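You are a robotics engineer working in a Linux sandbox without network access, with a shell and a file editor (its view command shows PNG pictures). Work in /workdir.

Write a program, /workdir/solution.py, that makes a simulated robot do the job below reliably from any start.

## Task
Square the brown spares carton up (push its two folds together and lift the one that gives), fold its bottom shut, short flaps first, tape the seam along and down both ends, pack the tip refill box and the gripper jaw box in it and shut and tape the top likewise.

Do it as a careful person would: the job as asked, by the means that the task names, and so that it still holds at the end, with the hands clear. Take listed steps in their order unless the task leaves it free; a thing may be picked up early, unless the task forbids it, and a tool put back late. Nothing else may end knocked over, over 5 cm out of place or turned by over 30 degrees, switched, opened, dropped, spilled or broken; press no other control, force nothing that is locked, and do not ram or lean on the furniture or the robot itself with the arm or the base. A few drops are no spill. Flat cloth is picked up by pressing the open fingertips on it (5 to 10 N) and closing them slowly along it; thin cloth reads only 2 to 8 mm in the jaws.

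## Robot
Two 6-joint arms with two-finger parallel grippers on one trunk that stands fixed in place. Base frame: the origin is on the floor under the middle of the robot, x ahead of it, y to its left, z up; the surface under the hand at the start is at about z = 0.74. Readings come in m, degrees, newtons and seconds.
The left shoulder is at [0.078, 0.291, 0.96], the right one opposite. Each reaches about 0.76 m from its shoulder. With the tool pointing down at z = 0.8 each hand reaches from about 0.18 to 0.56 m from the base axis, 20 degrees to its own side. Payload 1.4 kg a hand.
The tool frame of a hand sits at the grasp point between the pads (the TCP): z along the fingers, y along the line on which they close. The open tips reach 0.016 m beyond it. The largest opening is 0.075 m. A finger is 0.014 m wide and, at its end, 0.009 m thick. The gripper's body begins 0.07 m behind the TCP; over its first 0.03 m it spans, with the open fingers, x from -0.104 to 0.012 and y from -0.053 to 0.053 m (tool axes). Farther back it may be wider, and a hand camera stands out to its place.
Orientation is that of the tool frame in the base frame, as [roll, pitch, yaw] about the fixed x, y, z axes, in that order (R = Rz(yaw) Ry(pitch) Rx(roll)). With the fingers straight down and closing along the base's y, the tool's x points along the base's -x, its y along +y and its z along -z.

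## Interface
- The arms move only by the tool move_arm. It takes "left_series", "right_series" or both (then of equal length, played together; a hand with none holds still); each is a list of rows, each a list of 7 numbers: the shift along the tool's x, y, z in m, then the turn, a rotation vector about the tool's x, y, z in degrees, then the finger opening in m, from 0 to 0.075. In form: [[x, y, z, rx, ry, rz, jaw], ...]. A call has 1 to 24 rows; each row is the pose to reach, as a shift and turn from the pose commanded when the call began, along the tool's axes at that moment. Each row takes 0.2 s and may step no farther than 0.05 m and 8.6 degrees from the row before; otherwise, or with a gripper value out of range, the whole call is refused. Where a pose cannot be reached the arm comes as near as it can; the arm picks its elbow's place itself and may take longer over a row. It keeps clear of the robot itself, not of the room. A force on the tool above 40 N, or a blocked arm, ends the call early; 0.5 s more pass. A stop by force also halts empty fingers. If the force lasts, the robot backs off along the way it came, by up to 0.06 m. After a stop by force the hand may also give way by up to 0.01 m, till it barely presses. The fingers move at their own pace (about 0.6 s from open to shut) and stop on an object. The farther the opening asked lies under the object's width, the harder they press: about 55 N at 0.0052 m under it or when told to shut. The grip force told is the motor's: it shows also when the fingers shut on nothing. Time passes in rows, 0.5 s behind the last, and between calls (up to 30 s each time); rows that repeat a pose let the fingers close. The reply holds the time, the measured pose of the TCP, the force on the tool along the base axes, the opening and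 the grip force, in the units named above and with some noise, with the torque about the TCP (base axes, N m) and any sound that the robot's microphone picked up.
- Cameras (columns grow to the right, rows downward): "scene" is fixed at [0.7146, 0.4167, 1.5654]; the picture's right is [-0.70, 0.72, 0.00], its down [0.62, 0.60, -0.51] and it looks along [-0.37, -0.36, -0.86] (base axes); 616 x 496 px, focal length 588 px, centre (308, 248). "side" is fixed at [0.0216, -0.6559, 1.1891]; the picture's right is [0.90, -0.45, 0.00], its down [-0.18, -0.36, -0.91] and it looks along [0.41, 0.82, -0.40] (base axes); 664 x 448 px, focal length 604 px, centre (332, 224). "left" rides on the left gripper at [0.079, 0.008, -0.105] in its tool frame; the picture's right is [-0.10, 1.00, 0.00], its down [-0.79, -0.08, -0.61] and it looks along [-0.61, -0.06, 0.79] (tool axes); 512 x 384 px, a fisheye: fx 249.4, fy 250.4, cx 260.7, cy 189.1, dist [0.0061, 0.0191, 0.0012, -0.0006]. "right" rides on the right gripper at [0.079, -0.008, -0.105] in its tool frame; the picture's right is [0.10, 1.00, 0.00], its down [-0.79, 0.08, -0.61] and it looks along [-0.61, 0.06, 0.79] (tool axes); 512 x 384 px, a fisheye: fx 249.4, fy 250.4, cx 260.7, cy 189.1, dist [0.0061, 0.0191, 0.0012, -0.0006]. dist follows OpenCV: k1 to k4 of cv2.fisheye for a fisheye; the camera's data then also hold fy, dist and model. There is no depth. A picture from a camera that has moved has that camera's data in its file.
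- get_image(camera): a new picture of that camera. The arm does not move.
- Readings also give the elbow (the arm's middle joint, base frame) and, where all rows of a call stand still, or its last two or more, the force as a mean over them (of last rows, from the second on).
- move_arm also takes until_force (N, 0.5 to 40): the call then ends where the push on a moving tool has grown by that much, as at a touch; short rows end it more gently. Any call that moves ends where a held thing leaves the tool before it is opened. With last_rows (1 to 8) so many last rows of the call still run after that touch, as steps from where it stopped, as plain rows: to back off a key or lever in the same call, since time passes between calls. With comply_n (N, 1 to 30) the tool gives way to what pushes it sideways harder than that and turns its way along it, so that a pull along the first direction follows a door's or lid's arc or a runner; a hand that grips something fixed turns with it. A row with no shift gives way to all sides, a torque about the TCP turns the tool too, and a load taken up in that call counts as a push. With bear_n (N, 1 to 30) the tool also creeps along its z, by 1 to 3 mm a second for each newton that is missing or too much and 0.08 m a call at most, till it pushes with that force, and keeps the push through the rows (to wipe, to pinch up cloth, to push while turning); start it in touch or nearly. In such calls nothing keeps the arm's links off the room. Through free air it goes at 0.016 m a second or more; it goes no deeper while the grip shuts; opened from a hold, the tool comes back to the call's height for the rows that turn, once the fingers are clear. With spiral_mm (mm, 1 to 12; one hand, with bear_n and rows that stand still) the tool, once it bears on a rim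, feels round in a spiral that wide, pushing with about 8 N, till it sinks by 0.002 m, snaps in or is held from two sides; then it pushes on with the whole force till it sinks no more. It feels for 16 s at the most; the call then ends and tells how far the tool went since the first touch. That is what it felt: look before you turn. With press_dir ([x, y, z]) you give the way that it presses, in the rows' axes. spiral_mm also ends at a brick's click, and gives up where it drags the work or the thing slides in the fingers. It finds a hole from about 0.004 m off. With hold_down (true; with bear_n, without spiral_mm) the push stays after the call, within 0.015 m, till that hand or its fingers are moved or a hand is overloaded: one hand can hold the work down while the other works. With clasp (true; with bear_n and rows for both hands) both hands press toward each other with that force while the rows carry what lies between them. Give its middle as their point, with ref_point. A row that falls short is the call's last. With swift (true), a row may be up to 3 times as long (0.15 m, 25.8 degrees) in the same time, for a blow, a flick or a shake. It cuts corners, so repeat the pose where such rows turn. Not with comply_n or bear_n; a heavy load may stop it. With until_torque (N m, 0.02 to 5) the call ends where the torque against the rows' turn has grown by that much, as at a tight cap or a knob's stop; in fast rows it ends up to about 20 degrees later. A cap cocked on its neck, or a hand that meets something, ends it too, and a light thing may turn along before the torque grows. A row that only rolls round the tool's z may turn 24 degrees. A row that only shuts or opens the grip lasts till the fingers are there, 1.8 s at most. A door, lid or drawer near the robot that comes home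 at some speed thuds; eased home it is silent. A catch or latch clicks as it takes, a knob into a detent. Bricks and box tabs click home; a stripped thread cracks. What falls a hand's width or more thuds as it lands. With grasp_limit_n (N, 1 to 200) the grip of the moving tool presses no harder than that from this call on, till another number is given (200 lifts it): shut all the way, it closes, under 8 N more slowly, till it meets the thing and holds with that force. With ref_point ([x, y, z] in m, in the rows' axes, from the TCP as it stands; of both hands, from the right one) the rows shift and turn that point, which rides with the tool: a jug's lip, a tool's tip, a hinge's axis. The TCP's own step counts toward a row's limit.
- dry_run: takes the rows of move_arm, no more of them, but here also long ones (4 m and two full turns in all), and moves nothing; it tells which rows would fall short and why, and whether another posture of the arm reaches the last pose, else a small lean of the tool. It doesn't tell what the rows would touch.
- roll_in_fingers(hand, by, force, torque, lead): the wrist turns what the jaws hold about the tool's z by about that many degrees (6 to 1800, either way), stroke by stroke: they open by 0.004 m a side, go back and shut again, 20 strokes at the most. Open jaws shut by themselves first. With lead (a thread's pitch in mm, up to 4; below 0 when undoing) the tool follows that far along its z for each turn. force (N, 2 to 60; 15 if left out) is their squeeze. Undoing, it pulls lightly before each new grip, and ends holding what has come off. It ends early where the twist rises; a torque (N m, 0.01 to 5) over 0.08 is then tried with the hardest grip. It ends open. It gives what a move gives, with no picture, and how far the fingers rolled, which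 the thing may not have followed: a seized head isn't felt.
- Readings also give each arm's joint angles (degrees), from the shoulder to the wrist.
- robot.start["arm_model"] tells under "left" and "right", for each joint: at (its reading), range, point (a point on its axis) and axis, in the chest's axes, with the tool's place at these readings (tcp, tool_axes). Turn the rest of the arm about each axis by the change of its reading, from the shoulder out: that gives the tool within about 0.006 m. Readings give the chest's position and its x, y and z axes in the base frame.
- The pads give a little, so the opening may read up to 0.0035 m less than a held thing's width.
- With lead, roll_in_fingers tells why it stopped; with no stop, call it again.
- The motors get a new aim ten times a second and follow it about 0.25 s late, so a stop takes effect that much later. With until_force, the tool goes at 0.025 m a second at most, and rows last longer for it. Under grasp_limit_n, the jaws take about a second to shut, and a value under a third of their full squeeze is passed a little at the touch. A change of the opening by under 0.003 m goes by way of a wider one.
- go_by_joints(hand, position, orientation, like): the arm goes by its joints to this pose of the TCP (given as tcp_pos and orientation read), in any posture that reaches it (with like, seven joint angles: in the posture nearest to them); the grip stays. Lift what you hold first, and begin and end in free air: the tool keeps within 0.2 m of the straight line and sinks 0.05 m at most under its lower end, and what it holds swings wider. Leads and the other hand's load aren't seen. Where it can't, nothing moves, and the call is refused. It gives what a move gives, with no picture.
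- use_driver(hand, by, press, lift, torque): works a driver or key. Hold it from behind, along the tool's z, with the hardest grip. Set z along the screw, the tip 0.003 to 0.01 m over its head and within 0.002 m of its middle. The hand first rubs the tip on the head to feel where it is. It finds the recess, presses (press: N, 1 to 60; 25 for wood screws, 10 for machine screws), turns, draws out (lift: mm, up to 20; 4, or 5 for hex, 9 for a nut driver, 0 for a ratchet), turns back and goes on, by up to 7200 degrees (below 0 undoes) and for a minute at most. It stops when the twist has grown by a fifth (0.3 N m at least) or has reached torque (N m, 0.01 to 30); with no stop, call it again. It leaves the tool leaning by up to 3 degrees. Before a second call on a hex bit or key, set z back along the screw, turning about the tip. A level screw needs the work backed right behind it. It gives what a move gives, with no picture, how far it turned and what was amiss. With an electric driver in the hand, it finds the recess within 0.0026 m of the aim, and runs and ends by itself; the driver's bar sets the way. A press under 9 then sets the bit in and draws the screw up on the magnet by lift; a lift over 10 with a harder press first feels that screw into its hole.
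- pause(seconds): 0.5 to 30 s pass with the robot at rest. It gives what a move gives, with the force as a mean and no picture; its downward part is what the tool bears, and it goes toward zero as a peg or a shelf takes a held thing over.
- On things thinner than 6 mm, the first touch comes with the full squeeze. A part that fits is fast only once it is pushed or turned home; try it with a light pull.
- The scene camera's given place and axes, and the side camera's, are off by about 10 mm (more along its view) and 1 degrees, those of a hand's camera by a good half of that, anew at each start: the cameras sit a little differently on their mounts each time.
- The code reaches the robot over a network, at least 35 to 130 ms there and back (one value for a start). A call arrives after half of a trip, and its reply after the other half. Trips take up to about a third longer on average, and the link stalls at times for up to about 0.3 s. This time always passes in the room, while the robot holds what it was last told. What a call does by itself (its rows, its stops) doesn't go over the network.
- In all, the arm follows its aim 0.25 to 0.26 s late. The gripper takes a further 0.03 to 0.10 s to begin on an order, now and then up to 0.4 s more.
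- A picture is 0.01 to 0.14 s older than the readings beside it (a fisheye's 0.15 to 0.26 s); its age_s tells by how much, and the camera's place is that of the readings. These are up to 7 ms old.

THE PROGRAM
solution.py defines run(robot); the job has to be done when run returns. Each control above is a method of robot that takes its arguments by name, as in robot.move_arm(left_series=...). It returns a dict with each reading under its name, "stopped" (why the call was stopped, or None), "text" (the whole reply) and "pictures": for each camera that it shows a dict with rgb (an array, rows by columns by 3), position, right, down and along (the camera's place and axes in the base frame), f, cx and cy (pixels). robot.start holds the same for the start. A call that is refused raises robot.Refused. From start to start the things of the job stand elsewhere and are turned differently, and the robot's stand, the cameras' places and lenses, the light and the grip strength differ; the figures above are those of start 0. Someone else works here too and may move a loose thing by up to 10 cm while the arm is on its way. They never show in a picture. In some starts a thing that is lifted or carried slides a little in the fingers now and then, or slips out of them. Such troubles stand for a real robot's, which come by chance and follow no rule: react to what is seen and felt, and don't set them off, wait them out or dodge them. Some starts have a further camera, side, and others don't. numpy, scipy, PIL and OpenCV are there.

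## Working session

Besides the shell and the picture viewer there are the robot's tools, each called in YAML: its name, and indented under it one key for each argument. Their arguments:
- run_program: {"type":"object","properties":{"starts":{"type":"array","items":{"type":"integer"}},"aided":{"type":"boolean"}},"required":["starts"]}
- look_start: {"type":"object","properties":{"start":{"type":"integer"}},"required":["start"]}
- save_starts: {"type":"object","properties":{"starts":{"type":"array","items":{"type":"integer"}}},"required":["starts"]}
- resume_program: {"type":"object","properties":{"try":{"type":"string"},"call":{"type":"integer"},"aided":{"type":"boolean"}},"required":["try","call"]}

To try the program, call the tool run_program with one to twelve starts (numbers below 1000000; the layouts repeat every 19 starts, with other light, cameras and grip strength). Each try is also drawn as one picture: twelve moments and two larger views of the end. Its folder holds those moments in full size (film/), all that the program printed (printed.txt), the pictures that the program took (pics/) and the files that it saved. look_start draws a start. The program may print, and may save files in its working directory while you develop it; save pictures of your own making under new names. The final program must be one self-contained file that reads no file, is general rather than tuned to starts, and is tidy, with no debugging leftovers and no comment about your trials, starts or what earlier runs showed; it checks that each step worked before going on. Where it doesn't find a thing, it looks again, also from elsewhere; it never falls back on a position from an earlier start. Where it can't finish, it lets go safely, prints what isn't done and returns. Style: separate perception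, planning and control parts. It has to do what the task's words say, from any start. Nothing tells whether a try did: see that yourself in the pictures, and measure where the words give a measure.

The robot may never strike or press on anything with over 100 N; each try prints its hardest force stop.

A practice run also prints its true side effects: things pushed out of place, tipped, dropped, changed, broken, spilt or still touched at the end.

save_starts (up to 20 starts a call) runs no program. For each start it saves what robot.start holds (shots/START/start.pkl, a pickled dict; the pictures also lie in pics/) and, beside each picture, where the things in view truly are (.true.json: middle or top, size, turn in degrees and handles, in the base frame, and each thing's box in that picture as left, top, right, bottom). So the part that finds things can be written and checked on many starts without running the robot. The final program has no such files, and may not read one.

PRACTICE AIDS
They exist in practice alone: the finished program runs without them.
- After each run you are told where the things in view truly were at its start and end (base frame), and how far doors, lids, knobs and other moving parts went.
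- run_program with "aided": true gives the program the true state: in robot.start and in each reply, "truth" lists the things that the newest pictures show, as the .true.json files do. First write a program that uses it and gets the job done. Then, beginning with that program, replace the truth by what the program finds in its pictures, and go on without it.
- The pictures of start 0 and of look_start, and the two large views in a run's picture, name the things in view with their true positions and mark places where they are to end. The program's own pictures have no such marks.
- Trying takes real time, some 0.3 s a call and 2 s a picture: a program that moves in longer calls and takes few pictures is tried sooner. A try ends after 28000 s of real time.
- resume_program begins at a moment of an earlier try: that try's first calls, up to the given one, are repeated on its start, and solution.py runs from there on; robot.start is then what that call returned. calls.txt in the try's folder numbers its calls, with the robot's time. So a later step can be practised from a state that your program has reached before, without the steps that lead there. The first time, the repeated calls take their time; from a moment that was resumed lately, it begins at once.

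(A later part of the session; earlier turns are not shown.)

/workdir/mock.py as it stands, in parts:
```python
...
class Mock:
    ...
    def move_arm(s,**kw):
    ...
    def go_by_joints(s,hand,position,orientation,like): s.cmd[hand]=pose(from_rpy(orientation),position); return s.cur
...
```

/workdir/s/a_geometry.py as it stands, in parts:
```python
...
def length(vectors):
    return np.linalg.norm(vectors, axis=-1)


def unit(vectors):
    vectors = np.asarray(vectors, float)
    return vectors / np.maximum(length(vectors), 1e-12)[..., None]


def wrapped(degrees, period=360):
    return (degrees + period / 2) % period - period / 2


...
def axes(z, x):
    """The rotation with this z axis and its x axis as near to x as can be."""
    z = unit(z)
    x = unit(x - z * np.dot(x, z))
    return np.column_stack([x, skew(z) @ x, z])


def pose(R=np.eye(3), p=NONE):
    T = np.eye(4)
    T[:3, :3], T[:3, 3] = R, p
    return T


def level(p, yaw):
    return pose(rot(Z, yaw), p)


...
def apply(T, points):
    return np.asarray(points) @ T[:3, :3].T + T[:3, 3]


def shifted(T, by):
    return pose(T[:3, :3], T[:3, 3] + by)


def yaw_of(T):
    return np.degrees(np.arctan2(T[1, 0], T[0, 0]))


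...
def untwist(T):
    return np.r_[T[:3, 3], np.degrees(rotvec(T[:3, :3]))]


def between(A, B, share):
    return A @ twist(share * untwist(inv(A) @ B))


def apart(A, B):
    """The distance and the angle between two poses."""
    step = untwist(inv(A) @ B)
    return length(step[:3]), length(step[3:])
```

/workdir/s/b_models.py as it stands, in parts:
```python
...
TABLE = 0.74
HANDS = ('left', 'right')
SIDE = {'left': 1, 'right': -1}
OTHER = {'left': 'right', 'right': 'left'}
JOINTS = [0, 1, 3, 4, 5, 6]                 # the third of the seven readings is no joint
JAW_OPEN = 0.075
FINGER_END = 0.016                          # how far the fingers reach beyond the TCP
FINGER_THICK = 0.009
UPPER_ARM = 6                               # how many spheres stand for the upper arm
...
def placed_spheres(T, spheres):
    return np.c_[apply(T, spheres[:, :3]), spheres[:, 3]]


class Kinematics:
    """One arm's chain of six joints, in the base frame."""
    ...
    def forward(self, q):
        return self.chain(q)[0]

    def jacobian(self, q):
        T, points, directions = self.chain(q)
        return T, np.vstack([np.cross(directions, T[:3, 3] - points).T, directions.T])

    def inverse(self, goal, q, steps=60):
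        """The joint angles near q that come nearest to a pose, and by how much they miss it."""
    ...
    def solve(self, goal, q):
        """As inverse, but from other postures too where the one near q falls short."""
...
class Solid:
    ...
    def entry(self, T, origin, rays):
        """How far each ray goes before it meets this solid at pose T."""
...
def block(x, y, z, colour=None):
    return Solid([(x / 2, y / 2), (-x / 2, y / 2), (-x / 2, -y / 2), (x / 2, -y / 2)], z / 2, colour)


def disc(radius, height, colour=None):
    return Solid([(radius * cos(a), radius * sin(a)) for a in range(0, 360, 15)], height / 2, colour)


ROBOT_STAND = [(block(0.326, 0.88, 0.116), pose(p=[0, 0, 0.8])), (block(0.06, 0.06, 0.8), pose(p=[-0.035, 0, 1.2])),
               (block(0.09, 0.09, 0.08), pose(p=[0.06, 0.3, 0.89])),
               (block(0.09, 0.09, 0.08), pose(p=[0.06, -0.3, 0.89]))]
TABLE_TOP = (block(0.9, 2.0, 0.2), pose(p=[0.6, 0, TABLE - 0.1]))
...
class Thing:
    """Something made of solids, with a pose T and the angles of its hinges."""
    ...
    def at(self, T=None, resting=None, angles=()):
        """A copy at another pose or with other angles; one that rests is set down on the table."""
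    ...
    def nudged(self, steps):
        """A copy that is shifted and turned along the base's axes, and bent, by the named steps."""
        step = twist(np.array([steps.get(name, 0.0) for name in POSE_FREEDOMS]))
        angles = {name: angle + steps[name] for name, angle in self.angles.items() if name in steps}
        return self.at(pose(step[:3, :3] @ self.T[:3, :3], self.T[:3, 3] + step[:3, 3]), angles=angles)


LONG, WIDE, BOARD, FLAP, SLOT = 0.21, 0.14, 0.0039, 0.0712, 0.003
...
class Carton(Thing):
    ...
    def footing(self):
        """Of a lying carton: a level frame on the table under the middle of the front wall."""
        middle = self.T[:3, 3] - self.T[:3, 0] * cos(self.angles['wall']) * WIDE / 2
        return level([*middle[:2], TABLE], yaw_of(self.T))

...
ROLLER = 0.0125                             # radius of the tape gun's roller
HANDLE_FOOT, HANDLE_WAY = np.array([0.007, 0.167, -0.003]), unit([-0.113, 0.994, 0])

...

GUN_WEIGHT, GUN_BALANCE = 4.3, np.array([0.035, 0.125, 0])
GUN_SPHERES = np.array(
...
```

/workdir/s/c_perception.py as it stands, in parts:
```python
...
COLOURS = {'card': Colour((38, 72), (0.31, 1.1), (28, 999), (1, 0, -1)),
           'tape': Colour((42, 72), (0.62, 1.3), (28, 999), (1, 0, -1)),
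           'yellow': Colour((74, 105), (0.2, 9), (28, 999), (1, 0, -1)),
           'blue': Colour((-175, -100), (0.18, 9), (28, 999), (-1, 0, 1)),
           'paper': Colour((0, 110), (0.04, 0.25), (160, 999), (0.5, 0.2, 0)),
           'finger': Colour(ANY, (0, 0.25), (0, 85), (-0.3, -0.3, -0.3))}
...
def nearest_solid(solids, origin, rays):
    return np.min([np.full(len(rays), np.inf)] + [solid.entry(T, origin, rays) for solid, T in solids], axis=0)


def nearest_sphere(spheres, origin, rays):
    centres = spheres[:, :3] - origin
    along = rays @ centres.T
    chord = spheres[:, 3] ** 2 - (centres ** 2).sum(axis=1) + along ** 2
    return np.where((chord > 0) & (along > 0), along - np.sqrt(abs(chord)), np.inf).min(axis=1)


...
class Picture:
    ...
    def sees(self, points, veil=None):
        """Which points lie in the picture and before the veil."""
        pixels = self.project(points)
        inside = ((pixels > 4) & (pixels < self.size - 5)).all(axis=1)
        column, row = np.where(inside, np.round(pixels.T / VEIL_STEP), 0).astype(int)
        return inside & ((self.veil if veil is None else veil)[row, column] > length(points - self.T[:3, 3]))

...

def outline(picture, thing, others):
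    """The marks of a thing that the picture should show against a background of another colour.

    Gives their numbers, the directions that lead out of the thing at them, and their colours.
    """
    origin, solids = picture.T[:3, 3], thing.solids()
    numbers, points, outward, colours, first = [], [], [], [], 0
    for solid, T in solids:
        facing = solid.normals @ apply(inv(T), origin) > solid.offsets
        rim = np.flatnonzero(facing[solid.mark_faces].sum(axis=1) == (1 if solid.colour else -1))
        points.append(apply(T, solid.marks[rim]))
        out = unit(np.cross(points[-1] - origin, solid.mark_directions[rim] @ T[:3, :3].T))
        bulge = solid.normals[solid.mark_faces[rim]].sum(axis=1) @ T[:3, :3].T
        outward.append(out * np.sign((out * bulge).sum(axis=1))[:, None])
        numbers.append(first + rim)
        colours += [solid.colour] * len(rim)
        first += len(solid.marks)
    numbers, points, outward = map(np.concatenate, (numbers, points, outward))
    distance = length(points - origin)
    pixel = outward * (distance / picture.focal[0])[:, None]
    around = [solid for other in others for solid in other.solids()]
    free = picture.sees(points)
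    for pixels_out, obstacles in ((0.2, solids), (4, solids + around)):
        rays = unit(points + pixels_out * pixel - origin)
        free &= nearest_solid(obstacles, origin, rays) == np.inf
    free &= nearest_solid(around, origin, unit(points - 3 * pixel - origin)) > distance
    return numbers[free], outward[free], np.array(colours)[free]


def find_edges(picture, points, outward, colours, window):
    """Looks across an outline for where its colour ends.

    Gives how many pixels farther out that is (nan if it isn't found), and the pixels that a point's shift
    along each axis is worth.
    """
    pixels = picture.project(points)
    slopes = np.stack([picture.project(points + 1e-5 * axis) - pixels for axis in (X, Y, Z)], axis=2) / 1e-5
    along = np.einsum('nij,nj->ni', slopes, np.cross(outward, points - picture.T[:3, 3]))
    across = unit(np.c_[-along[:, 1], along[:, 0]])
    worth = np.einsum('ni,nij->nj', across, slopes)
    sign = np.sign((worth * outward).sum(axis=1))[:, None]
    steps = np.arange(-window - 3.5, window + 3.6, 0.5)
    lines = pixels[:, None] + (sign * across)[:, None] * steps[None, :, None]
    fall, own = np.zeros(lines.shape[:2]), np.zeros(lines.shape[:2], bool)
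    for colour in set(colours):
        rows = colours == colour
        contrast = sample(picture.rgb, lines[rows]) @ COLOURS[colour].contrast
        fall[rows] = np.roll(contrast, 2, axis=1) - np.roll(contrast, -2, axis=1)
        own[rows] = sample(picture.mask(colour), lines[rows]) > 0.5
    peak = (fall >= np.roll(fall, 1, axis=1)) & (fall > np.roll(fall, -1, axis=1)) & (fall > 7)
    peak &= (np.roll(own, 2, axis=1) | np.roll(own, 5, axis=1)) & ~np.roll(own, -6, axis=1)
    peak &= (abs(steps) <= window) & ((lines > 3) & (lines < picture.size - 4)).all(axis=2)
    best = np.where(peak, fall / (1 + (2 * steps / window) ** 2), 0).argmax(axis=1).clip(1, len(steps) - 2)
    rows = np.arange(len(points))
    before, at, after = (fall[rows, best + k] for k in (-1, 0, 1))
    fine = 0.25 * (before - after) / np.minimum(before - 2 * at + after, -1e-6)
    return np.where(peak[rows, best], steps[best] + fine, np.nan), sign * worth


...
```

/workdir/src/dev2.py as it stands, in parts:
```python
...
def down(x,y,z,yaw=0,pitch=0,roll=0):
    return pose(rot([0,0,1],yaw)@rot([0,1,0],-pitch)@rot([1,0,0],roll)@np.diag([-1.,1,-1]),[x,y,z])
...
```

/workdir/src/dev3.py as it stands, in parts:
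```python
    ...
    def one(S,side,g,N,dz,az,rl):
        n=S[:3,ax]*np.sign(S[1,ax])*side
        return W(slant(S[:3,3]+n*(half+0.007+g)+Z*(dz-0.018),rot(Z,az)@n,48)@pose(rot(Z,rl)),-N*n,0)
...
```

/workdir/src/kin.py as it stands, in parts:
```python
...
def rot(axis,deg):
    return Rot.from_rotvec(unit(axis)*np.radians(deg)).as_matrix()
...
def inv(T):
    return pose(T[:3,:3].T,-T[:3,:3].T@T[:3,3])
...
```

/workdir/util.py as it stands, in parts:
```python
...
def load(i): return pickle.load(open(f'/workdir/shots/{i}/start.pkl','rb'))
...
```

View /workdir/tmp/a.png

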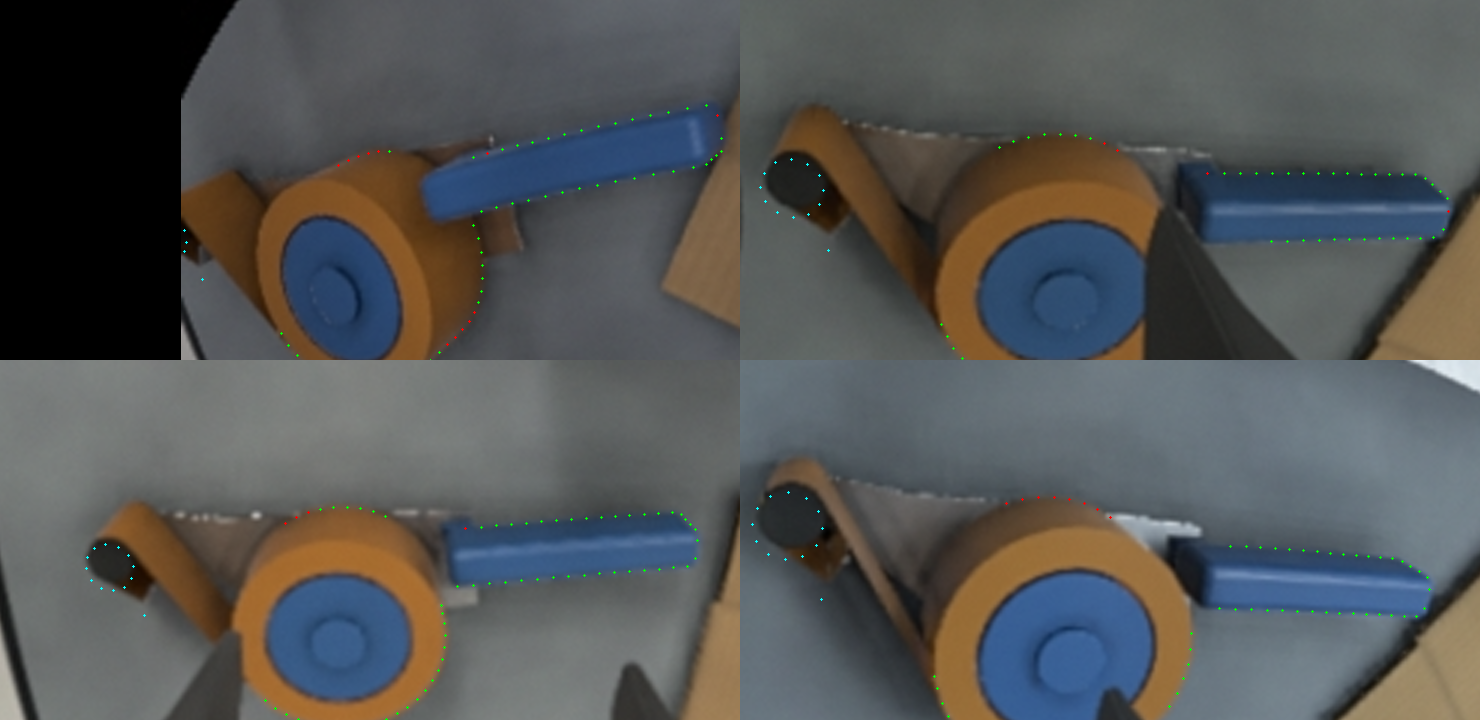

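```bash
cd /workdir && python3 - <<'E'
s=open('s/b_models.py').read()
a=s.index("HANDLE_FOOT,"); b=s.index("GUN_WEIGHT")
s=s[:a]+'''HANDLE, HANDLE_WAY = np.array([0.001, 0.2325, -0.002]), unit([-0.132, 0.991, 0])
HANDLE_WIDTH = 0.022


def tape_gun():
    """Axes: the origin in the roller, x to the side where the tape trails, y to the handle, z along the roller."""
    return Thing('tape gun', [
        (disc(0.054, 0.0495, 'tape'), pose(p=[0.044, 0.113, 0])),
        (disc(0.037, 0.002, 'blue'), pose(p=[0.044, 0.113, 0.026])),
        (block(0.131, 0.0195, 0.0285, 'blue'), pose(axes(Z, HANDLE_WAY), HANDLE)),
        (block(0.044, 0.06, 0.058), pose(p=[0.008, 0.016, 0])),
        (block(0.03, 0.03, 0.048), pose(p=[0.02, 0.06, 0]))])


'''+s[b:]
open('s/b_models.py','w').write(s)
s=open('s/c_perception.py').read()
a=s.index("def outline("); b=s.index("def find_edges")
s=s[:a]+'''def blends(colour, background):
    """Whether an edge of this colour can't be trusted against that background."""
    return background in (None, colour) or (colour in ('card', 'paper') and background != 'blue')


def outline(picture, thing, others):
    """The marks of a thing that the picture should show against a background of another colour.

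    Gives their numbers, the directions that lead out of the thing at them, and their colours.
    """
    origin, solids = picture.T[:3, 3], thing.solids()
    numbers, points, outward, colours, first = [], [], [], [], 0
    for solid, T in solids:
        facing = solid.normals @ apply(inv(T), origin) > solid.offsets
        rim = np.flatnonzero((facing[solid.mark_faces].sum(axis=1) == 1) & (solid.colour is not None))
        points.append(apply(T, solid.marks[rim]))
        out = unit(np.cross(points[-1] - origin, solid.mark_directions[rim] @ T[:3, :3].T))
        bulge = solid.normals[solid.mark_faces[rim]].sum(axis=1) @ T[:3, :3].T
        outward.append(out * np.sign((out * bulge).sum(axis=1))[:, None])
        numbers.append(first + rim)
        colours += [solid.colour] * len(rim)
        first += len(solid.marks)
    numbers, points, outward, colours = *map(np.concatenate, (numbers, points, outward)), np.array(colours)
    distance = length(points - origin)
    pixel = outward * (distance / picture.focal[0])[:, None]
    inner, near, outer = (unit(points + k * pixel - origin) for k in (-3, 0.2, 4))
    around = [solid for other in others for solid in other.solids()]
    free = picture.sees(points) & (nearest_solid(around, origin, inner) > distance)
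    for solid, T in solids + around:
        met = np.minimum(solid.entry(T, origin, near), solid.entry(T, origin, outer))
        blending = np.isin(colours, [colour for colour in COLOURS if blends(colour, solid.colour)])
        free &= np.where(blending, met == np.inf, met > distance - 0.004)
    return numbers[free], outward[free], colours[free]


'''+s[b:]
open('s/c_perception.py','w').write(s)
E
cat > s/d_planning.py <<'E'


# ======================================================================================================
# Planning
# ======================================================================================================

WORK_AREA = ((0.2, 0.56), (-0.31, 0.36))    # what the hands sweep low over the table
PARKING = ((0.23, 0.68), (-0.635, 0.55))    # where things may be set aside
UNSEEN = [(block(0.4, 1.0, 0.58), pose(p=[0.73, 0, TABLE])), (block(0.9, 2.0, 0.14), pose(p=[0.6, 0, TABLE]))]
FLAT_PLACE = level([0.355, 0.07, TABLE], -90)
FOLDING_PLACE = level([0.355, 0, TABLE], -90)
TAPING_PLACE = level([0.42, -0.025, TABLE], -34)
RELAXED = np.array([0, 10, 110, 30, 90, 0.0])
SIGHT_LINE = rot(Y, 20)                     # turns the line that a hand's camera sees best along onto the tool's z
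CAMERA = np.array([0.079, 0, -0.105])


class Aim:
    """A tool pose (None: stay), the force to exert there at a point in tool axes, and the jaws' opening."""

    def __init__(self, T=None, force=NONE, jaw=None, at=0.012 * Z):
        self.T, self.force, self.jaw, self.at = T, np.asarray(force, float), jaw, at


# ------------------------------------------------------------------------------------------ free ways

class Space:
    """The boxes that an arm has to keep off."""

    def __init__(self, solids):
        solids = [*solids, *ROBOT_STAND[:2], TABLE_TOP]
        self.R = np.array([T[:3, :3] for _, T in solids])
        self.p = np.array([T[:3, 3] for _, T in solids])
        self.half = np.array([solid.half for solid, _ in solids])

    def gaps(self, spheres):
        """For each box, how far the nearest of the spheres is from it."""
        beyond = abs((spheres[None, :, :3] - self.p[:, None]) @ self.R) - self.half[:, None]
        return (length(np.maximum(beyond, 0)) + np.minimum(beyond.max(axis=2), 0) - spheres[:, 3]).min(axis=1)


def solids_of(things):
    return [solid for thing in things for solid in thing.solids()]


def gap_between(these, those):
    return (length(these[:, None, :3] - those[None, :, :3]) - these[:, 3:] - those[:, 3]).min()


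def route(arm, other, goal, space, clearance=0.025):
    """A way by the joints to a pose. Gives how much clearance it lacks at its worst, and its poses."""
    kinematics, obstacle = arm.kinematics, other.spheres(other.q_aim, whole=True)

    def room(q):
        spheres = arm.spheres(q)
        return np.r_[space.gaps(spheres), gap_between(spheres, obstacle)]

    start, end = arm.q_aim, kinematics.solve(goal, arm.q_aim)[0]
    room_at_start, room_at_end = room(start), room(end)

    def lack(way, limit):
        worst = 0.0
        for a, b in zip(way, way[1:]):
            for q in np.linspace(a, b, int(abs(b - a).max() / 4) + 2)[1:]:
                near_ends = np.minimum(room_at_start + 0.001 * abs(q - start).max(),
                                       room_at_end + 0.001 * abs(q - end).max())
                worst = max(worst, (np.minimum(clearance, near_ends - 0.004) - room(q)).max())
                if worst >= limit:
                    return worst
        return worst

    chance, best = np.random.default_rng(0), (lack([start, end], 1), [])
    for attempt in range(120):
        if best[0] <= 0:
            break
        vias = []
        for share in ([0.5], [0.15, 0.85])[attempt % 2]:
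            T = kinematics.forward(start + (end - start) * np.clip(share + 0.2 * chance.normal(), 0, 1))
            detour = (0.04 * SIDE[arm.name] * Y + 0.1 * Z + 0.06 * chance.normal(size=3)) * min(1, 0.25 + attempt / 40)
            via = kinematics.inverse(shifted(T, detour), start + (end - start) * share, 12)[0]
            vias.append(np.clip(via, kinematics.low + 8, kinematics.high - 8))
        best = min(best, (lack([start, *vias, end], best[0]), vias), key=lambda tried: tried[0])
    return best[0], [kinematics.forward(q) for q in best[1]] + [goal]


def comfort(arm, poses, space=None, jaw=0.0):
    """A measure in degrees of how easily an arm takes some poses in turn; below 0 it can't."""
    q, worst = RELAXED, np.inf
    for k, T in enumerate(poses):
        q, miss = arm.kinematics.inverse(T, q, 25) if k else arm.kinematics.solve(T, q)
        worst = min(worst, arm.kinematics.ease(q, miss))
        if space and worst > 0:
            worst = min(worst, 2000 * space.gaps(arm.kinematics.spheres(q, jaw)[:-UPPER_ARM]).min())
    return worst


# ------------------------------------------------------------------------------------------ viewpoints

def gaze(target, azimuth, elevation, distance, roll):
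    """The tool pose from which the hand's camera looks at a point."""
    away = rot(Z, azimuth) @ rot(Y, -elevation) @ X
    R = axes(-away, -Z) @ rot(Z, roll) @ SIGHT_LINE
    return pose(R, target + distance * away - R @ CAMERA)


def viewpoints(arm, target, space, scene_camera):
    """Poses from which a hand sees a point; first those in which the arm leaves the scene camera's view free."""
    marks = target + np.array(list(product((-0.1, 0, 0.1), (-0.13, 0, 0.13), (-0.03, 0.05))))
    outer = target[1] * SIDE[arm.name] > 0.15
    found = []
    for azimuth, elevation in ((180, 66), (140, 66), (100, 70), (-140, 66)) if outer else (
            (105, 45), (130, 45), (80, 42), (150, 55), (105, 30), (130, 30)):
        for roll in (0, 45, -45, 90):
            T = gaze(target, azimuth * SIDE[arm.name], elevation, 0.42, roll * SIDE[arm.name])
            q, miss = arm.kinematics.inverse(T, RELAXED, 20)
            spheres = arm.kinematics.spheres(q, JAW_OPEN)
            if arm.kinematics.ease(q, miss) > 8 and space.gaps(spheres[:-UPPER_ARM]).min() > 0.04:
                hidden = nearest_sphere(spheres * [1, 1, 1, 1.4], scene_camera, unit(marks - scene_camera))
                found.append(((hidden < length(marks - scene_camera)).mean() + 0.03 * len(found), T))
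                break
    return [T for _, T in sorted(found, key=lambda view: view[0])]


def calibration_poses(arm, other, target, space, count=9):
    """Poses from which a hand sees the flat carton, with its joints as differently bent as can be."""
    chance, side, postures = np.random.default_rng(1), SIDE[arm.name], []
    obstacle = other.spheres(other.q_aim, whole=True)
    for _ in range(250):
        azimuth, elevation, distance, roll = chance.uniform((50, 35, 0.27, -110), (200, 88, 0.38, 110))
        q, miss = arm.kinematics.inverse(gaze(target, azimuth * side, elevation, distance, roll), RELAXED, 12)
        spheres = arm.kinematics.spheres(q, JAW_OPEN)
        if (arm.kinematics.ease(q, miss) > 10 and space.gaps(spheres[:-UPPER_ARM]).min() > 0.025
                and gap_between(spheres, obstacle) > 0.08):
            postures.append(q)
    chosen = [arm.q_aim]
    for _ in range(min(count, len(postures))):
        chosen.append(max(postures, key=lambda q: length((q - chosen) * [1.5, 1.5, 1.5, 1, 1, 0.6]).min()))
    tour = [chosen.pop(0)]
    while chosen:
        tour.append(chosen.pop(int(abs(chosen - tour[-1]).max(axis=1).argmin())))
    return [arm.kinematics.forward(q) for q in tour[1:]]


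# ------------------------------------------------------------------------------------------ grasps

def fingertips(point, z, x, reach=0.010):
    """The tool pose that puts the spot this far beyond the TCP on a point."""
    R = axes(z, x)
    return pose(R, np.asarray(point) - reach * R[:, 2])


def slanted(point, out, tilt):
    """Fingertips on a point, with the hand leaning toward out and its camera outermost."""
    return fingertips(point, -unit(out) * sin(tilt) - Z * cos(tilt), unit(out))


def gun_grasp():
    """The tool's pose in the gun's axes: on the handle close behind the roll, leaning back from it."""
    return pose(axes(-Z * cos(12) - HANDLE_WAY * sin(12), -HANDLE_WAY), HANDLE - 0.041 * HANDLE_WAY - 0.001 * Z)


def box_grasp(box, pitch, along=0.0, roll=0):
    """The tool's pose in a box's axes: across it at its top, with the hand's camera toward the box's +x."""
    return pose(rot(X, roll) @ rot(Y, pitch) @ np.diag([1, -1, -1]), [along, 0, box.size[2] / 2 - 0.002])


def turned_round(box):
    return box.at(box.T @ level(NONE, 180))


def packing_grasp(arm, box, place, space):
    """The most comfortable grasp with which the hand fits in the carton while the box is at this place along it."""
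    choices = []
    for candidate, pitch in product((box, turned_round(box)), (0, 10, 20)):
        grasp = box_grasp(box, pitch, 0.003 - 0.0017 * pitch + SIDE[arm.name] * place)
        T = candidate.T @ grasp
        ease = comfort(arm, [shifted(T, 0.07 * Z), T], space, JAW_OPEN)
        choices.append((min(ease, 20) - 0.3 * pitch, candidate, grasp))
    return max(choices, key=lambda choice: choice[0])


def moving_grasp(arm, box, space):
    """The most comfortable of all grasps, for setting a box elsewhere."""
    choices = []
    for candidate, pitch, along, roll in product((box, turned_round(box)), (-20, 0, 20, 40), (0, 0.03), (0, 15, -15)):
        grasp = box_grasp(box, pitch, along, roll)
        T = candidate.T @ grasp
        ease = comfort(arm, [shifted(T, 0.06 * Z), T], space, JAW_OPEN)
        choices.append((min(ease, 20) - 0.05 * abs(pitch) - 100 * along - 0.4 * abs(roll), candidate, grasp))
    return max(choices, key=lambda choice: choice[0])


def footprint(*things):
    return cv2.convexHull(np.float32(np.vstack([thing.corners()[:, :2] for thing in things])))[:, 0]


def rectangle(region):
    return cv2.convexHull(np.float32(list(product(*region))))[:, 0]


def clearance(these, those):
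    """About how far two convex polygons are apart; below 0 they overlap."""
    gaps = []
    for a, b in ((these, those), (those, these)):
        sides = unit(np.roll(a, -1, axis=0) - a)
        normals = np.c_[sides[:, 1], -sides[:, 0]]
        gaps.append(((b @ normals.T).min(axis=0) - (a @ normals.T).max(axis=0)).max())
    return max(gaps)


def parking_places(thing, taken, turns):
    """The thing at free places of the table, clear of the polygons taken; the nearest come first."""
    (near, far), (right, left) = PARKING
    steps = product(np.arange(-0.3, 0.31, 0.02), np.arange(-0.36, 0.37, 0.02), turns)
    for x, y, turn in sorted(steps, key=lambda step: np.hypot(*step[:2]) + 0.0005 * abs(step[2])):
        moved = thing.nudged({'x': x, 'y': y, 'yaw': turn})
        shape = footprint(moved)
        if ((shape > (near, right)) & (shape < (far, left))).all() and all(
                clearance(shape, polygon) > gap for polygon, gap in taken):
            yield moved


# ------------------------------------------------------------------------------------------ the carton

def edge_on(footing, hand, along, height, tilt, across=0.0):
    """Shut fingers that lean out along the lying carton, with their inner edge at a place of its footing."""
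    inward = SIDE[hand] * X
    middle = np.array([along, across, height]) - FINGER_THICK * (inward * cos(tilt) + Z * sin(tilt))
    return footing @ fingertips(middle, inward * sin(tilt) - Z * cos(tilt), -Y, FINGER_END)


def dragging(footing, height, press=0, across=0.0):
    """Both hands on the flat carton."""
    return [Aim(edge_on(footing, hand, along, height, 15, across), -press * Z, 0)
            for hand, along in zip(HANDS, (-0.03, 0.17))]


def rolling(carton, goal, forward):
    """Plans a quarter roll away from the robot, with the carton clasped by its short walls.

    The hands take it near its middle, forward of it by so much. Gives a function that tells the hands' aims
    for an angle, a height over the table, a gap to the walls and a squeeze, and the carton as it ends.
    """
    middle = np.mean([T[:3, 3] for _, T in carton.solids()], axis=0)
    start = level(middle, yaw_of(carton.T)) @ pose(p=-forward * Y)
    corners, held = apply(inv(start), carton.corners()), inv(start) @ carton.T
    end = goal @ pose(p=-held[2, 3] * Y)

    def aims(angle, height, gap=0.0, squeeze=0):
        frame = between(start, end, angle / 90)
        frame[2, 3] = TABLE + 0.002 + height - (corners @ rot(X, -angle).T)[:, 2].min()
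        frame = frame @ pose(rot(X, 52 - angle))
        return [Aim(frame @ slanted(-side * X * (0.116 + gap), -side * X, 48) @ pose(rot(Z, -135 * side)),
                    side * squeeze * frame[:3, 0], 0) for side in SIDE.values()]

    return aims, carton.at(end @ pose(rot(X, -90)) @ held)


def carrying(arms, carton, goal):
    """Plans to clasp the standing carton high on two walls and set it down at a goal.

    Gives a function that tells the hands' aims for a share of the way, a height, a gap and a squeeze.
    """
    start = carton.rim()
    end = shifted(goal, (start[2, 3] - TABLE) * Z)
    axis = 0 if abs(wrapped(yaw_of(start) + 90)) < 45 else 1
    space = Space(carton.solids())

    def aim(hand, style, share, height=0.0, gap=0.0, squeeze=0):
        frame = between(start, end, share)
        out = frame[:3, axis] * np.sign(start[1, axis]) * SIDE[hand]
        point = frame[:3, 3] + out * ((LONG, WIDE)[axis] / 2 + 0.011 + gap) + Z * (height - 0.018)
        return Aim(slanted(point, rot(Z, style[0]) @ out, 48) @ pose(rot(Z, style[1])), -squeeze * out, 0)

    def ease(hand, style):
        return min(comfort(arms[hand], [aim(hand, style, share, 0.02, 0.02).T for share in (0, 1)]) - 15,
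                   comfort(arms[hand], [aim(hand, style, 0, 0, 0.006).T], space))

    styles = list(product((-50, -35, -20, 0, 20, 35, 50), (-135, -90, -45, 45, 90, 135, 180)))
    best = {hand: max(styles, key=lambda style: ease(hand, style)) for hand in HANDS}
    return lambda *place, **more: [aim(hand, best[hand], *place, **more) for hand in HANDS]


def flap_axes(inward, angle):
    """The direction along a flap at this angle, and that out of its outer face."""
    return Z * cos(angle) + inward * sin(angle), Z * sin(angle) - inward * cos(angle)


def on_short_flap(rim, hand, angle, push=0, gap=0.0):
    """Shut fingers on the outside of the short flap on a hand's side."""
    inward = SIDE[hand] * X
    along, out = flap_axes(inward, angle)
    point = -inward * LONG / 2 - Z * BOARD + along * (0.058 - 0.00004 * angle) + out * (BOARD + 0.005 + gap)
    tilt = np.interp(angle, (-30, 0, 90, 150), (60, 55, 40, 20))
    return Aim(rim @ slanted(point, -inward, tilt), -push * rim[:3, :3] @ out, 0)


def in_short_flap(rim, hand, angle, push=0, gap=0.0, height=0.0):
    """Shut fingers on the inside of the short flap on a hand's side, which is bent out by this angle."""
    inward = SIDE[hand] * X
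    along, out = flap_axes(inward, -angle)
    point = -inward * (LONG / 2 - (FINGER_THICK + gap) * cos(angle)) + along * 0.055
    point = point + Z * (0.004 * sin(angle) - BOARD + height)
    return Aim(rim @ fingertips(point, -Z, -Y, 0.012), push * rim[:3, :3] @ out, 0)


def on_long_flap(rim, wall, angle, push=0, gap=0.0, radius=0.052):
    """Shut fingers on the outside of a long flap: the right hand's on the front one, the left hand's on the back one."""
    inward, place, lean, tilt, thick = {'front': (Y, -0.055, -Y, 57, 0.006),
                                        'back': (-Y, -0.03, 0.9 * Y - X, 50, 0.006 + 0.004 * cos(angle))}[wall]
    along, out = flap_axes(inward, angle)
    point = X * place - inward * WIDE / 2 + along * radius + out * (BOARD + thick + gap)
    return Aim(rim @ slanted(point, lean, tilt), -push * rim[:3, :3] @ out, 0)


def astride_back_flap(rim, across, height, jaw, pull=0):
    """The left hand with a finger on either side of the back flap; the inner one keeps the short flap down."""
    return Aim(rim @ slanted([-0.06, across, height], -X, 50), -pull * rim[:3, 1], jaw)


def against_front_wall(rim, gap, push=0):
    return Aim(rim @ slanted([-0.03, -0.08 - gap, -0.012], -Y, 57), push * rim[:3, 1], 0)


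def pinching_back_flap(rim, height, jaw):
    return Aim(rim @ slanted([-0.04, 0.072, 0.048 + height], -X, 35), jaw=jaw)


def on_both_flaps(rim, angle, press=0, height=0.0):
    """The left hand with a finger on either long flap."""
    along, out = flap_axes(-Y, angle)
    finger = Y * WIDE / 2 + 0.047 * along + out * [0, 0.008, 0.009]
    return Aim(rim @ slanted([-0.06, 0, finger[2] + height], -X, 25), -press * Z, 2 * finger[1] - FINGER_THICK)


def beside_seam(rim, along, across, height=0.0, press=0):
    """The left hand on the shut back flap, out of the tape gun's way."""
    point = [along, across, BOARD + 0.008 + height]
    return Aim(rim @ fingertips(point, 0.2 * X - 0.6 * Y - Z, rot(Z, -30) @ -X, 0.012), -press * Z, 0)


def gun_on_seam(rim, along, height, lean):
    """The gun with its roller over the seam, leading toward the left wall; its handle leans that way."""
    return rim @ pose(rot(Y, -lean) @ np.column_stack([X, Z, -Y]), [along, 0, BOARD + height])


def in_carton(carton, box, hand, along, across, height, tilt):
    """The pose of a box this high over the floor of the carton."""
    rise = box.size[2] / 2 * cos(tilt) + box.size[1] / 2 * abs(sin(tilt)) + height
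    floor = level([*carton.T[:2, 3], TABLE + 0.0085], yaw_of(carton.T))
    return floor @ pose(rot(X, -tilt) @ rot(Z, 180 * (hand == 'left')), [along, across, rise])
E
cat > s/e_control.py <<'E'


# ======================================================================================================
# Control
# ======================================================================================================

STIFFNESS = np.array([75.0, 85, 80, 10, 12, 10])            # N m for each radian
FRICTION = np.array([0.35, 1.1, 1.0, 1.35, 1.15, 1.35])     # how far each joint trails its command
BACKLASH = np.array([0.15, 0, 0, 0.5, 0.35, 0.65])          # how far each joint trails its reading
SETTLED = np.array([0.12, 0.15, 0.15, 0.3, 0.3, 0.6])
ROW_TIME, ROW_SHIFT, ROW_TURN, ROWS = 0.2, 0.047, 8.2, 24

Load = namedtuple('Load', 'name grasp spheres weight balance')


class Interrupted(Exception):
    """A motion was stopped, or something isn't as expected; the step may be tried again."""


class Arm:
    """What is known of one arm. Commands lead the aim by what the soft joints lose to friction and load."""

    def __init__(self, name, start):
        self.name = name
        self.kinematics = Kinematics(start['arm_model'][name], np.array(start['chest position']))
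        self.offsets, self.load = np.zeros(6), None
        self.read(start)
        self.jaw = JAW_OPEN
        self.forget_command()

    def read(self, reply):
        orientation = Rotation.from_euler('xyz', reply[self.name + '_orientation'], degrees=True).as_matrix()
        self.reading = pose(orientation, reply[self.name + '_tcp_pos'])
        self.q_read = self.kinematics.inverse(self.reading, np.array(reply[self.name + '_joint angles'])[JOINTS], 3)[0]
        self.width = reply[self.name + '_grip_width']

    @property
    def q(self):
        return self.q_read + self.offsets - BACKLASH * self.ways

    @property
    def T(self):
        return self.kinematics.forward(self.q)

    def forget_command(self):
        """After a stop the robot's commanded pose is the one that it reads."""
        self.ways, self.wrench, self.trim = np.zeros((3, 6))
        self.commanded, self.aim, self.q_aim = self.reading, self.T, self.q

    def set_offsets(self, offsets):
        self.q_aim, self.offsets = self.q_aim + offsets - self.offsets, offsets
        self.aim = self.kinematics.forward(self.q_aim)

    def spheres(self, q, whole=False):
        """The arm's spheres in a posture, with those of what it holds."""
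        spheres = self.kinematics.spheres(q, self.jaw)[:None if whole else -UPPER_ARM]
        if self.load is None:
            return spheres
        return np.vstack([spheres, placed_spheres(self.kinematics.forward(q) @ inv(self.load.grasp), self.load.spheres)])

    def command_for(self, T, wrench):
        """Takes a new aim and gives the pose to command for it."""
        q = self.kinematics.inverse(T, self.q_aim)[0]
        self.ways = np.clip(self.ways + (q - self.q_aim) / 0.4, -1, 1)
        self.q_aim, self.aim, self.wrench = q, T, wrench
        if self.load is not None:
            lever = apply(T @ inv(self.load.grasp), self.load.balance) - T[:3, 3]
            wrench = wrench + np.r_[Z, np.cross(lever, Z)] * self.load.weight
        lead = np.degrees(self.kinematics.jacobian(q)[1].T @ wrench / STIFFNESS) + (FRICTION + BACKLASH) * self.ways
        q = q - self.offsets + lead + self.trim
        return self.kinematics.forward(np.clip(q, self.kinematics.low + 2, self.kinematics.high - 2))

    def error(self):
        """How far the fingertips are from their aim."""
        return apply(self.T, 0.014 * Z) - apply(self.aim, 0.014 * Z)


class Rig:
    """Moves both arms through aims."""

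    def __init__(self, robot):
        self.robot, self.sounds = robot, ''
        self.arms = {hand: Arm(hand, robot.start) for hand in HANDS}

    def _take(self, reply):
        self.sounds += str(reply.get('heard', ''))
        for arm in self.arms.values():
            arm.read(reply)

    def heard(self):
        """The sounds since this was last asked."""
        sounds, self.sounds = self.sounds, ''
        return sounds

    def move(self, left=None, right=None, speed=0.15, turn=None, rows=1, hold=0, by_joints=False, **options):
        """Takes each hand through its poses or aims in step with the other; every leg lasts so many rows or more."""
        paths = {hand: [aim if isinstance(aim, Aim) else Aim(aim) for aim in (path if isinstance(path, list) else [path])]
                 for hand, path in zip(HANDS, (left, right)) if path is not None}
        turn = turn or np.clip(40 * speed, 2, 6)
        plan = {hand: [] for hand in paths}
        for i in range(max(map(len, paths.values()))):
            legs = {hand: self._leg(self.arms[hand], path[min(i, len(path) - 1)], by_joints) for hand, path in paths.items()}
            count = max(rows, *(int(np.ceil(max(shift / speed / ROW_TIME, bend / turn, change / 4) - 0.01))
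                                for _, shift, bend, change in legs.values()))
            for hand, (along, *_) in legs.items():
                arm = self.arms[hand]
                plan[hand] += [(arm.command_for(*along(k / count)), arm.jaw) for k in range(1, count + 1)]
        self._play({hand: steps + steps[-1:] * hold for hand, steps in plan.items()}, **options)

    def move_both(self, pairs, **options):
        self.move(*map(list, zip(*pairs)), **options)

    @staticmethod
    def _leg(arm, aim, by_joints):
        """A function that gives pose and wrench along the way to an aim; its length, its turn and its change of force."""
        start, first, q = arm.aim, arm.wrench, arm.q_aim
        end = start if aim.T is None else aim.T
        last = np.r_[aim.force, np.cross(end[:3, :3] @ aim.at, aim.force)]
        shift, bend = apart(start, end)
        swing = arm.kinematics.solve(end, q)[0] - q if by_joints else np.zeros(6)
        if aim.jaw is not None:
            arm.jaw = aim.jaw
        if shift > 0.004 or bend > 2:
            arm.trim = np.zeros(6)

        def along(share):
            T = arm.kinematics.forward(q + swing * share) if by_joints and share < 1 else between(start, end, share)
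            return T, first + (last - first) * share

        return along, shift, max(bend, abs(swing).max()), length((last - first)[:3])

    def _play(self, plan, **options):
        rows, before = {hand: [] for hand in plan}, {hand: self.arms[hand].commanded for hand in plan}
        for steps in zip(*plan.values()):
            spans = [apart(before[hand], T) for hand, (T, _) in zip(plan, steps)]
            count = int(max(max(shift / ROW_SHIFT, bend / ROW_TURN) for shift, bend in spans)) + 1
            for hand, (T, jaw) in zip(plan, steps):
                rows[hand] += [(between(before[hand], T, k / count), jaw) for k in range(1, count + 1)]
                before[hand] = T
        for first in range(0, max(map(len, rows.values())), ROWS):
            series = {}
            for hand in rows:
                arm, part = self.arms[hand], rows[hand][first:first + ROWS]
                series[hand + '_series'] = [[*untwist(inv(arm.commanded) @ T).tolist(), float(np.clip(jaw, 0, JAW_OPEN))]
                                            for T, jaw in part]
                arm.commanded = part[-1][0]
            reply = self.robot.move_arm(**series, **options)
            self._take(reply)
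            if reply['stopped'] or 'out of reach' in reply['text']:
                for arm in self.arms.values():
                    arm.forget_command()
                    if 'now the measured one' not in (reply['stopped'] or ''):
                        self.anchor(arm.name)
                raise Interrupted(reply['stopped'] or 'a pose was out of reach')

    def anchor(self, hand):
        """Commands a hand's aim outright, so that the robot and this program agree on the commanded pose."""
        arm = self.arms[hand]
        T = arm.command_for(arm.aim, arm.wrench)
        orientation = Rotation.from_matrix(T[:3, :3]).as_euler('xyz', degrees=True)
        try:
            self._take(self.robot.go_by_joints(hand=hand, position=T[:3, 3].tolist(), orientation=orientation.tolist(),
                                               like=np.insert(arm.q_read, 2, 0).tolist()))
            arm.commanded = T
        except self.robot.Refused:
            pass

    def settle(self, *hands):
        """Nudges free hands till they are within 2 mm of their aims."""
        for _ in range(3):
            plan = {}
            for arm in (self.arms[hand] for hand in hands if length(self.arms[hand].error()) > 0.002):
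                miss = arm.q_aim - arm.q
                off = abs(miss) > SETTLED
                arm.trim = np.where(off, np.where(np.sign(miss) * arm.ways > 0.9, arm.trim + 0.7 * miss, 0), arm.trim)
                arm.ways = np.where(off, np.sign(miss), arm.ways)
                plan[arm.name] = [(arm.command_for(arm.aim, arm.wrench), arm.jaw)]
            if plan:
                self._play(plan)

    def travel(self, space, left=None, right=None):
        """Takes the hands to their aims through free air, one after the other."""
        goals = {hand: aim if isinstance(aim, Aim) else Aim(aim) for hand, aim in zip(HANDS, (left, right))
                 if aim is not None}
        while goals:
            routes = {}
            for hand, aim in goals.items():
                arm = self.arms[hand]
                arm.jaw = arm.jaw if aim.jaw is None else aim.jaw
                routes[hand] = route(arm, self.arms[OTHER[hand]], aim.T, space)
                if routes[hand][0] <= 0:
                    break
            hand = min(routes, key=lambda name: routes[name][0])
            del goals[hand]
            self.move(**{hand: routes[hand][1]}, speed=0.15 if self.arms[hand].load else 0.2, by_joints=True,
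                      hold=int(not goals))

    def pause(self, seconds):
        self._take(self.robot.pause(seconds=seconds))
E
```

```text
(no output)
```

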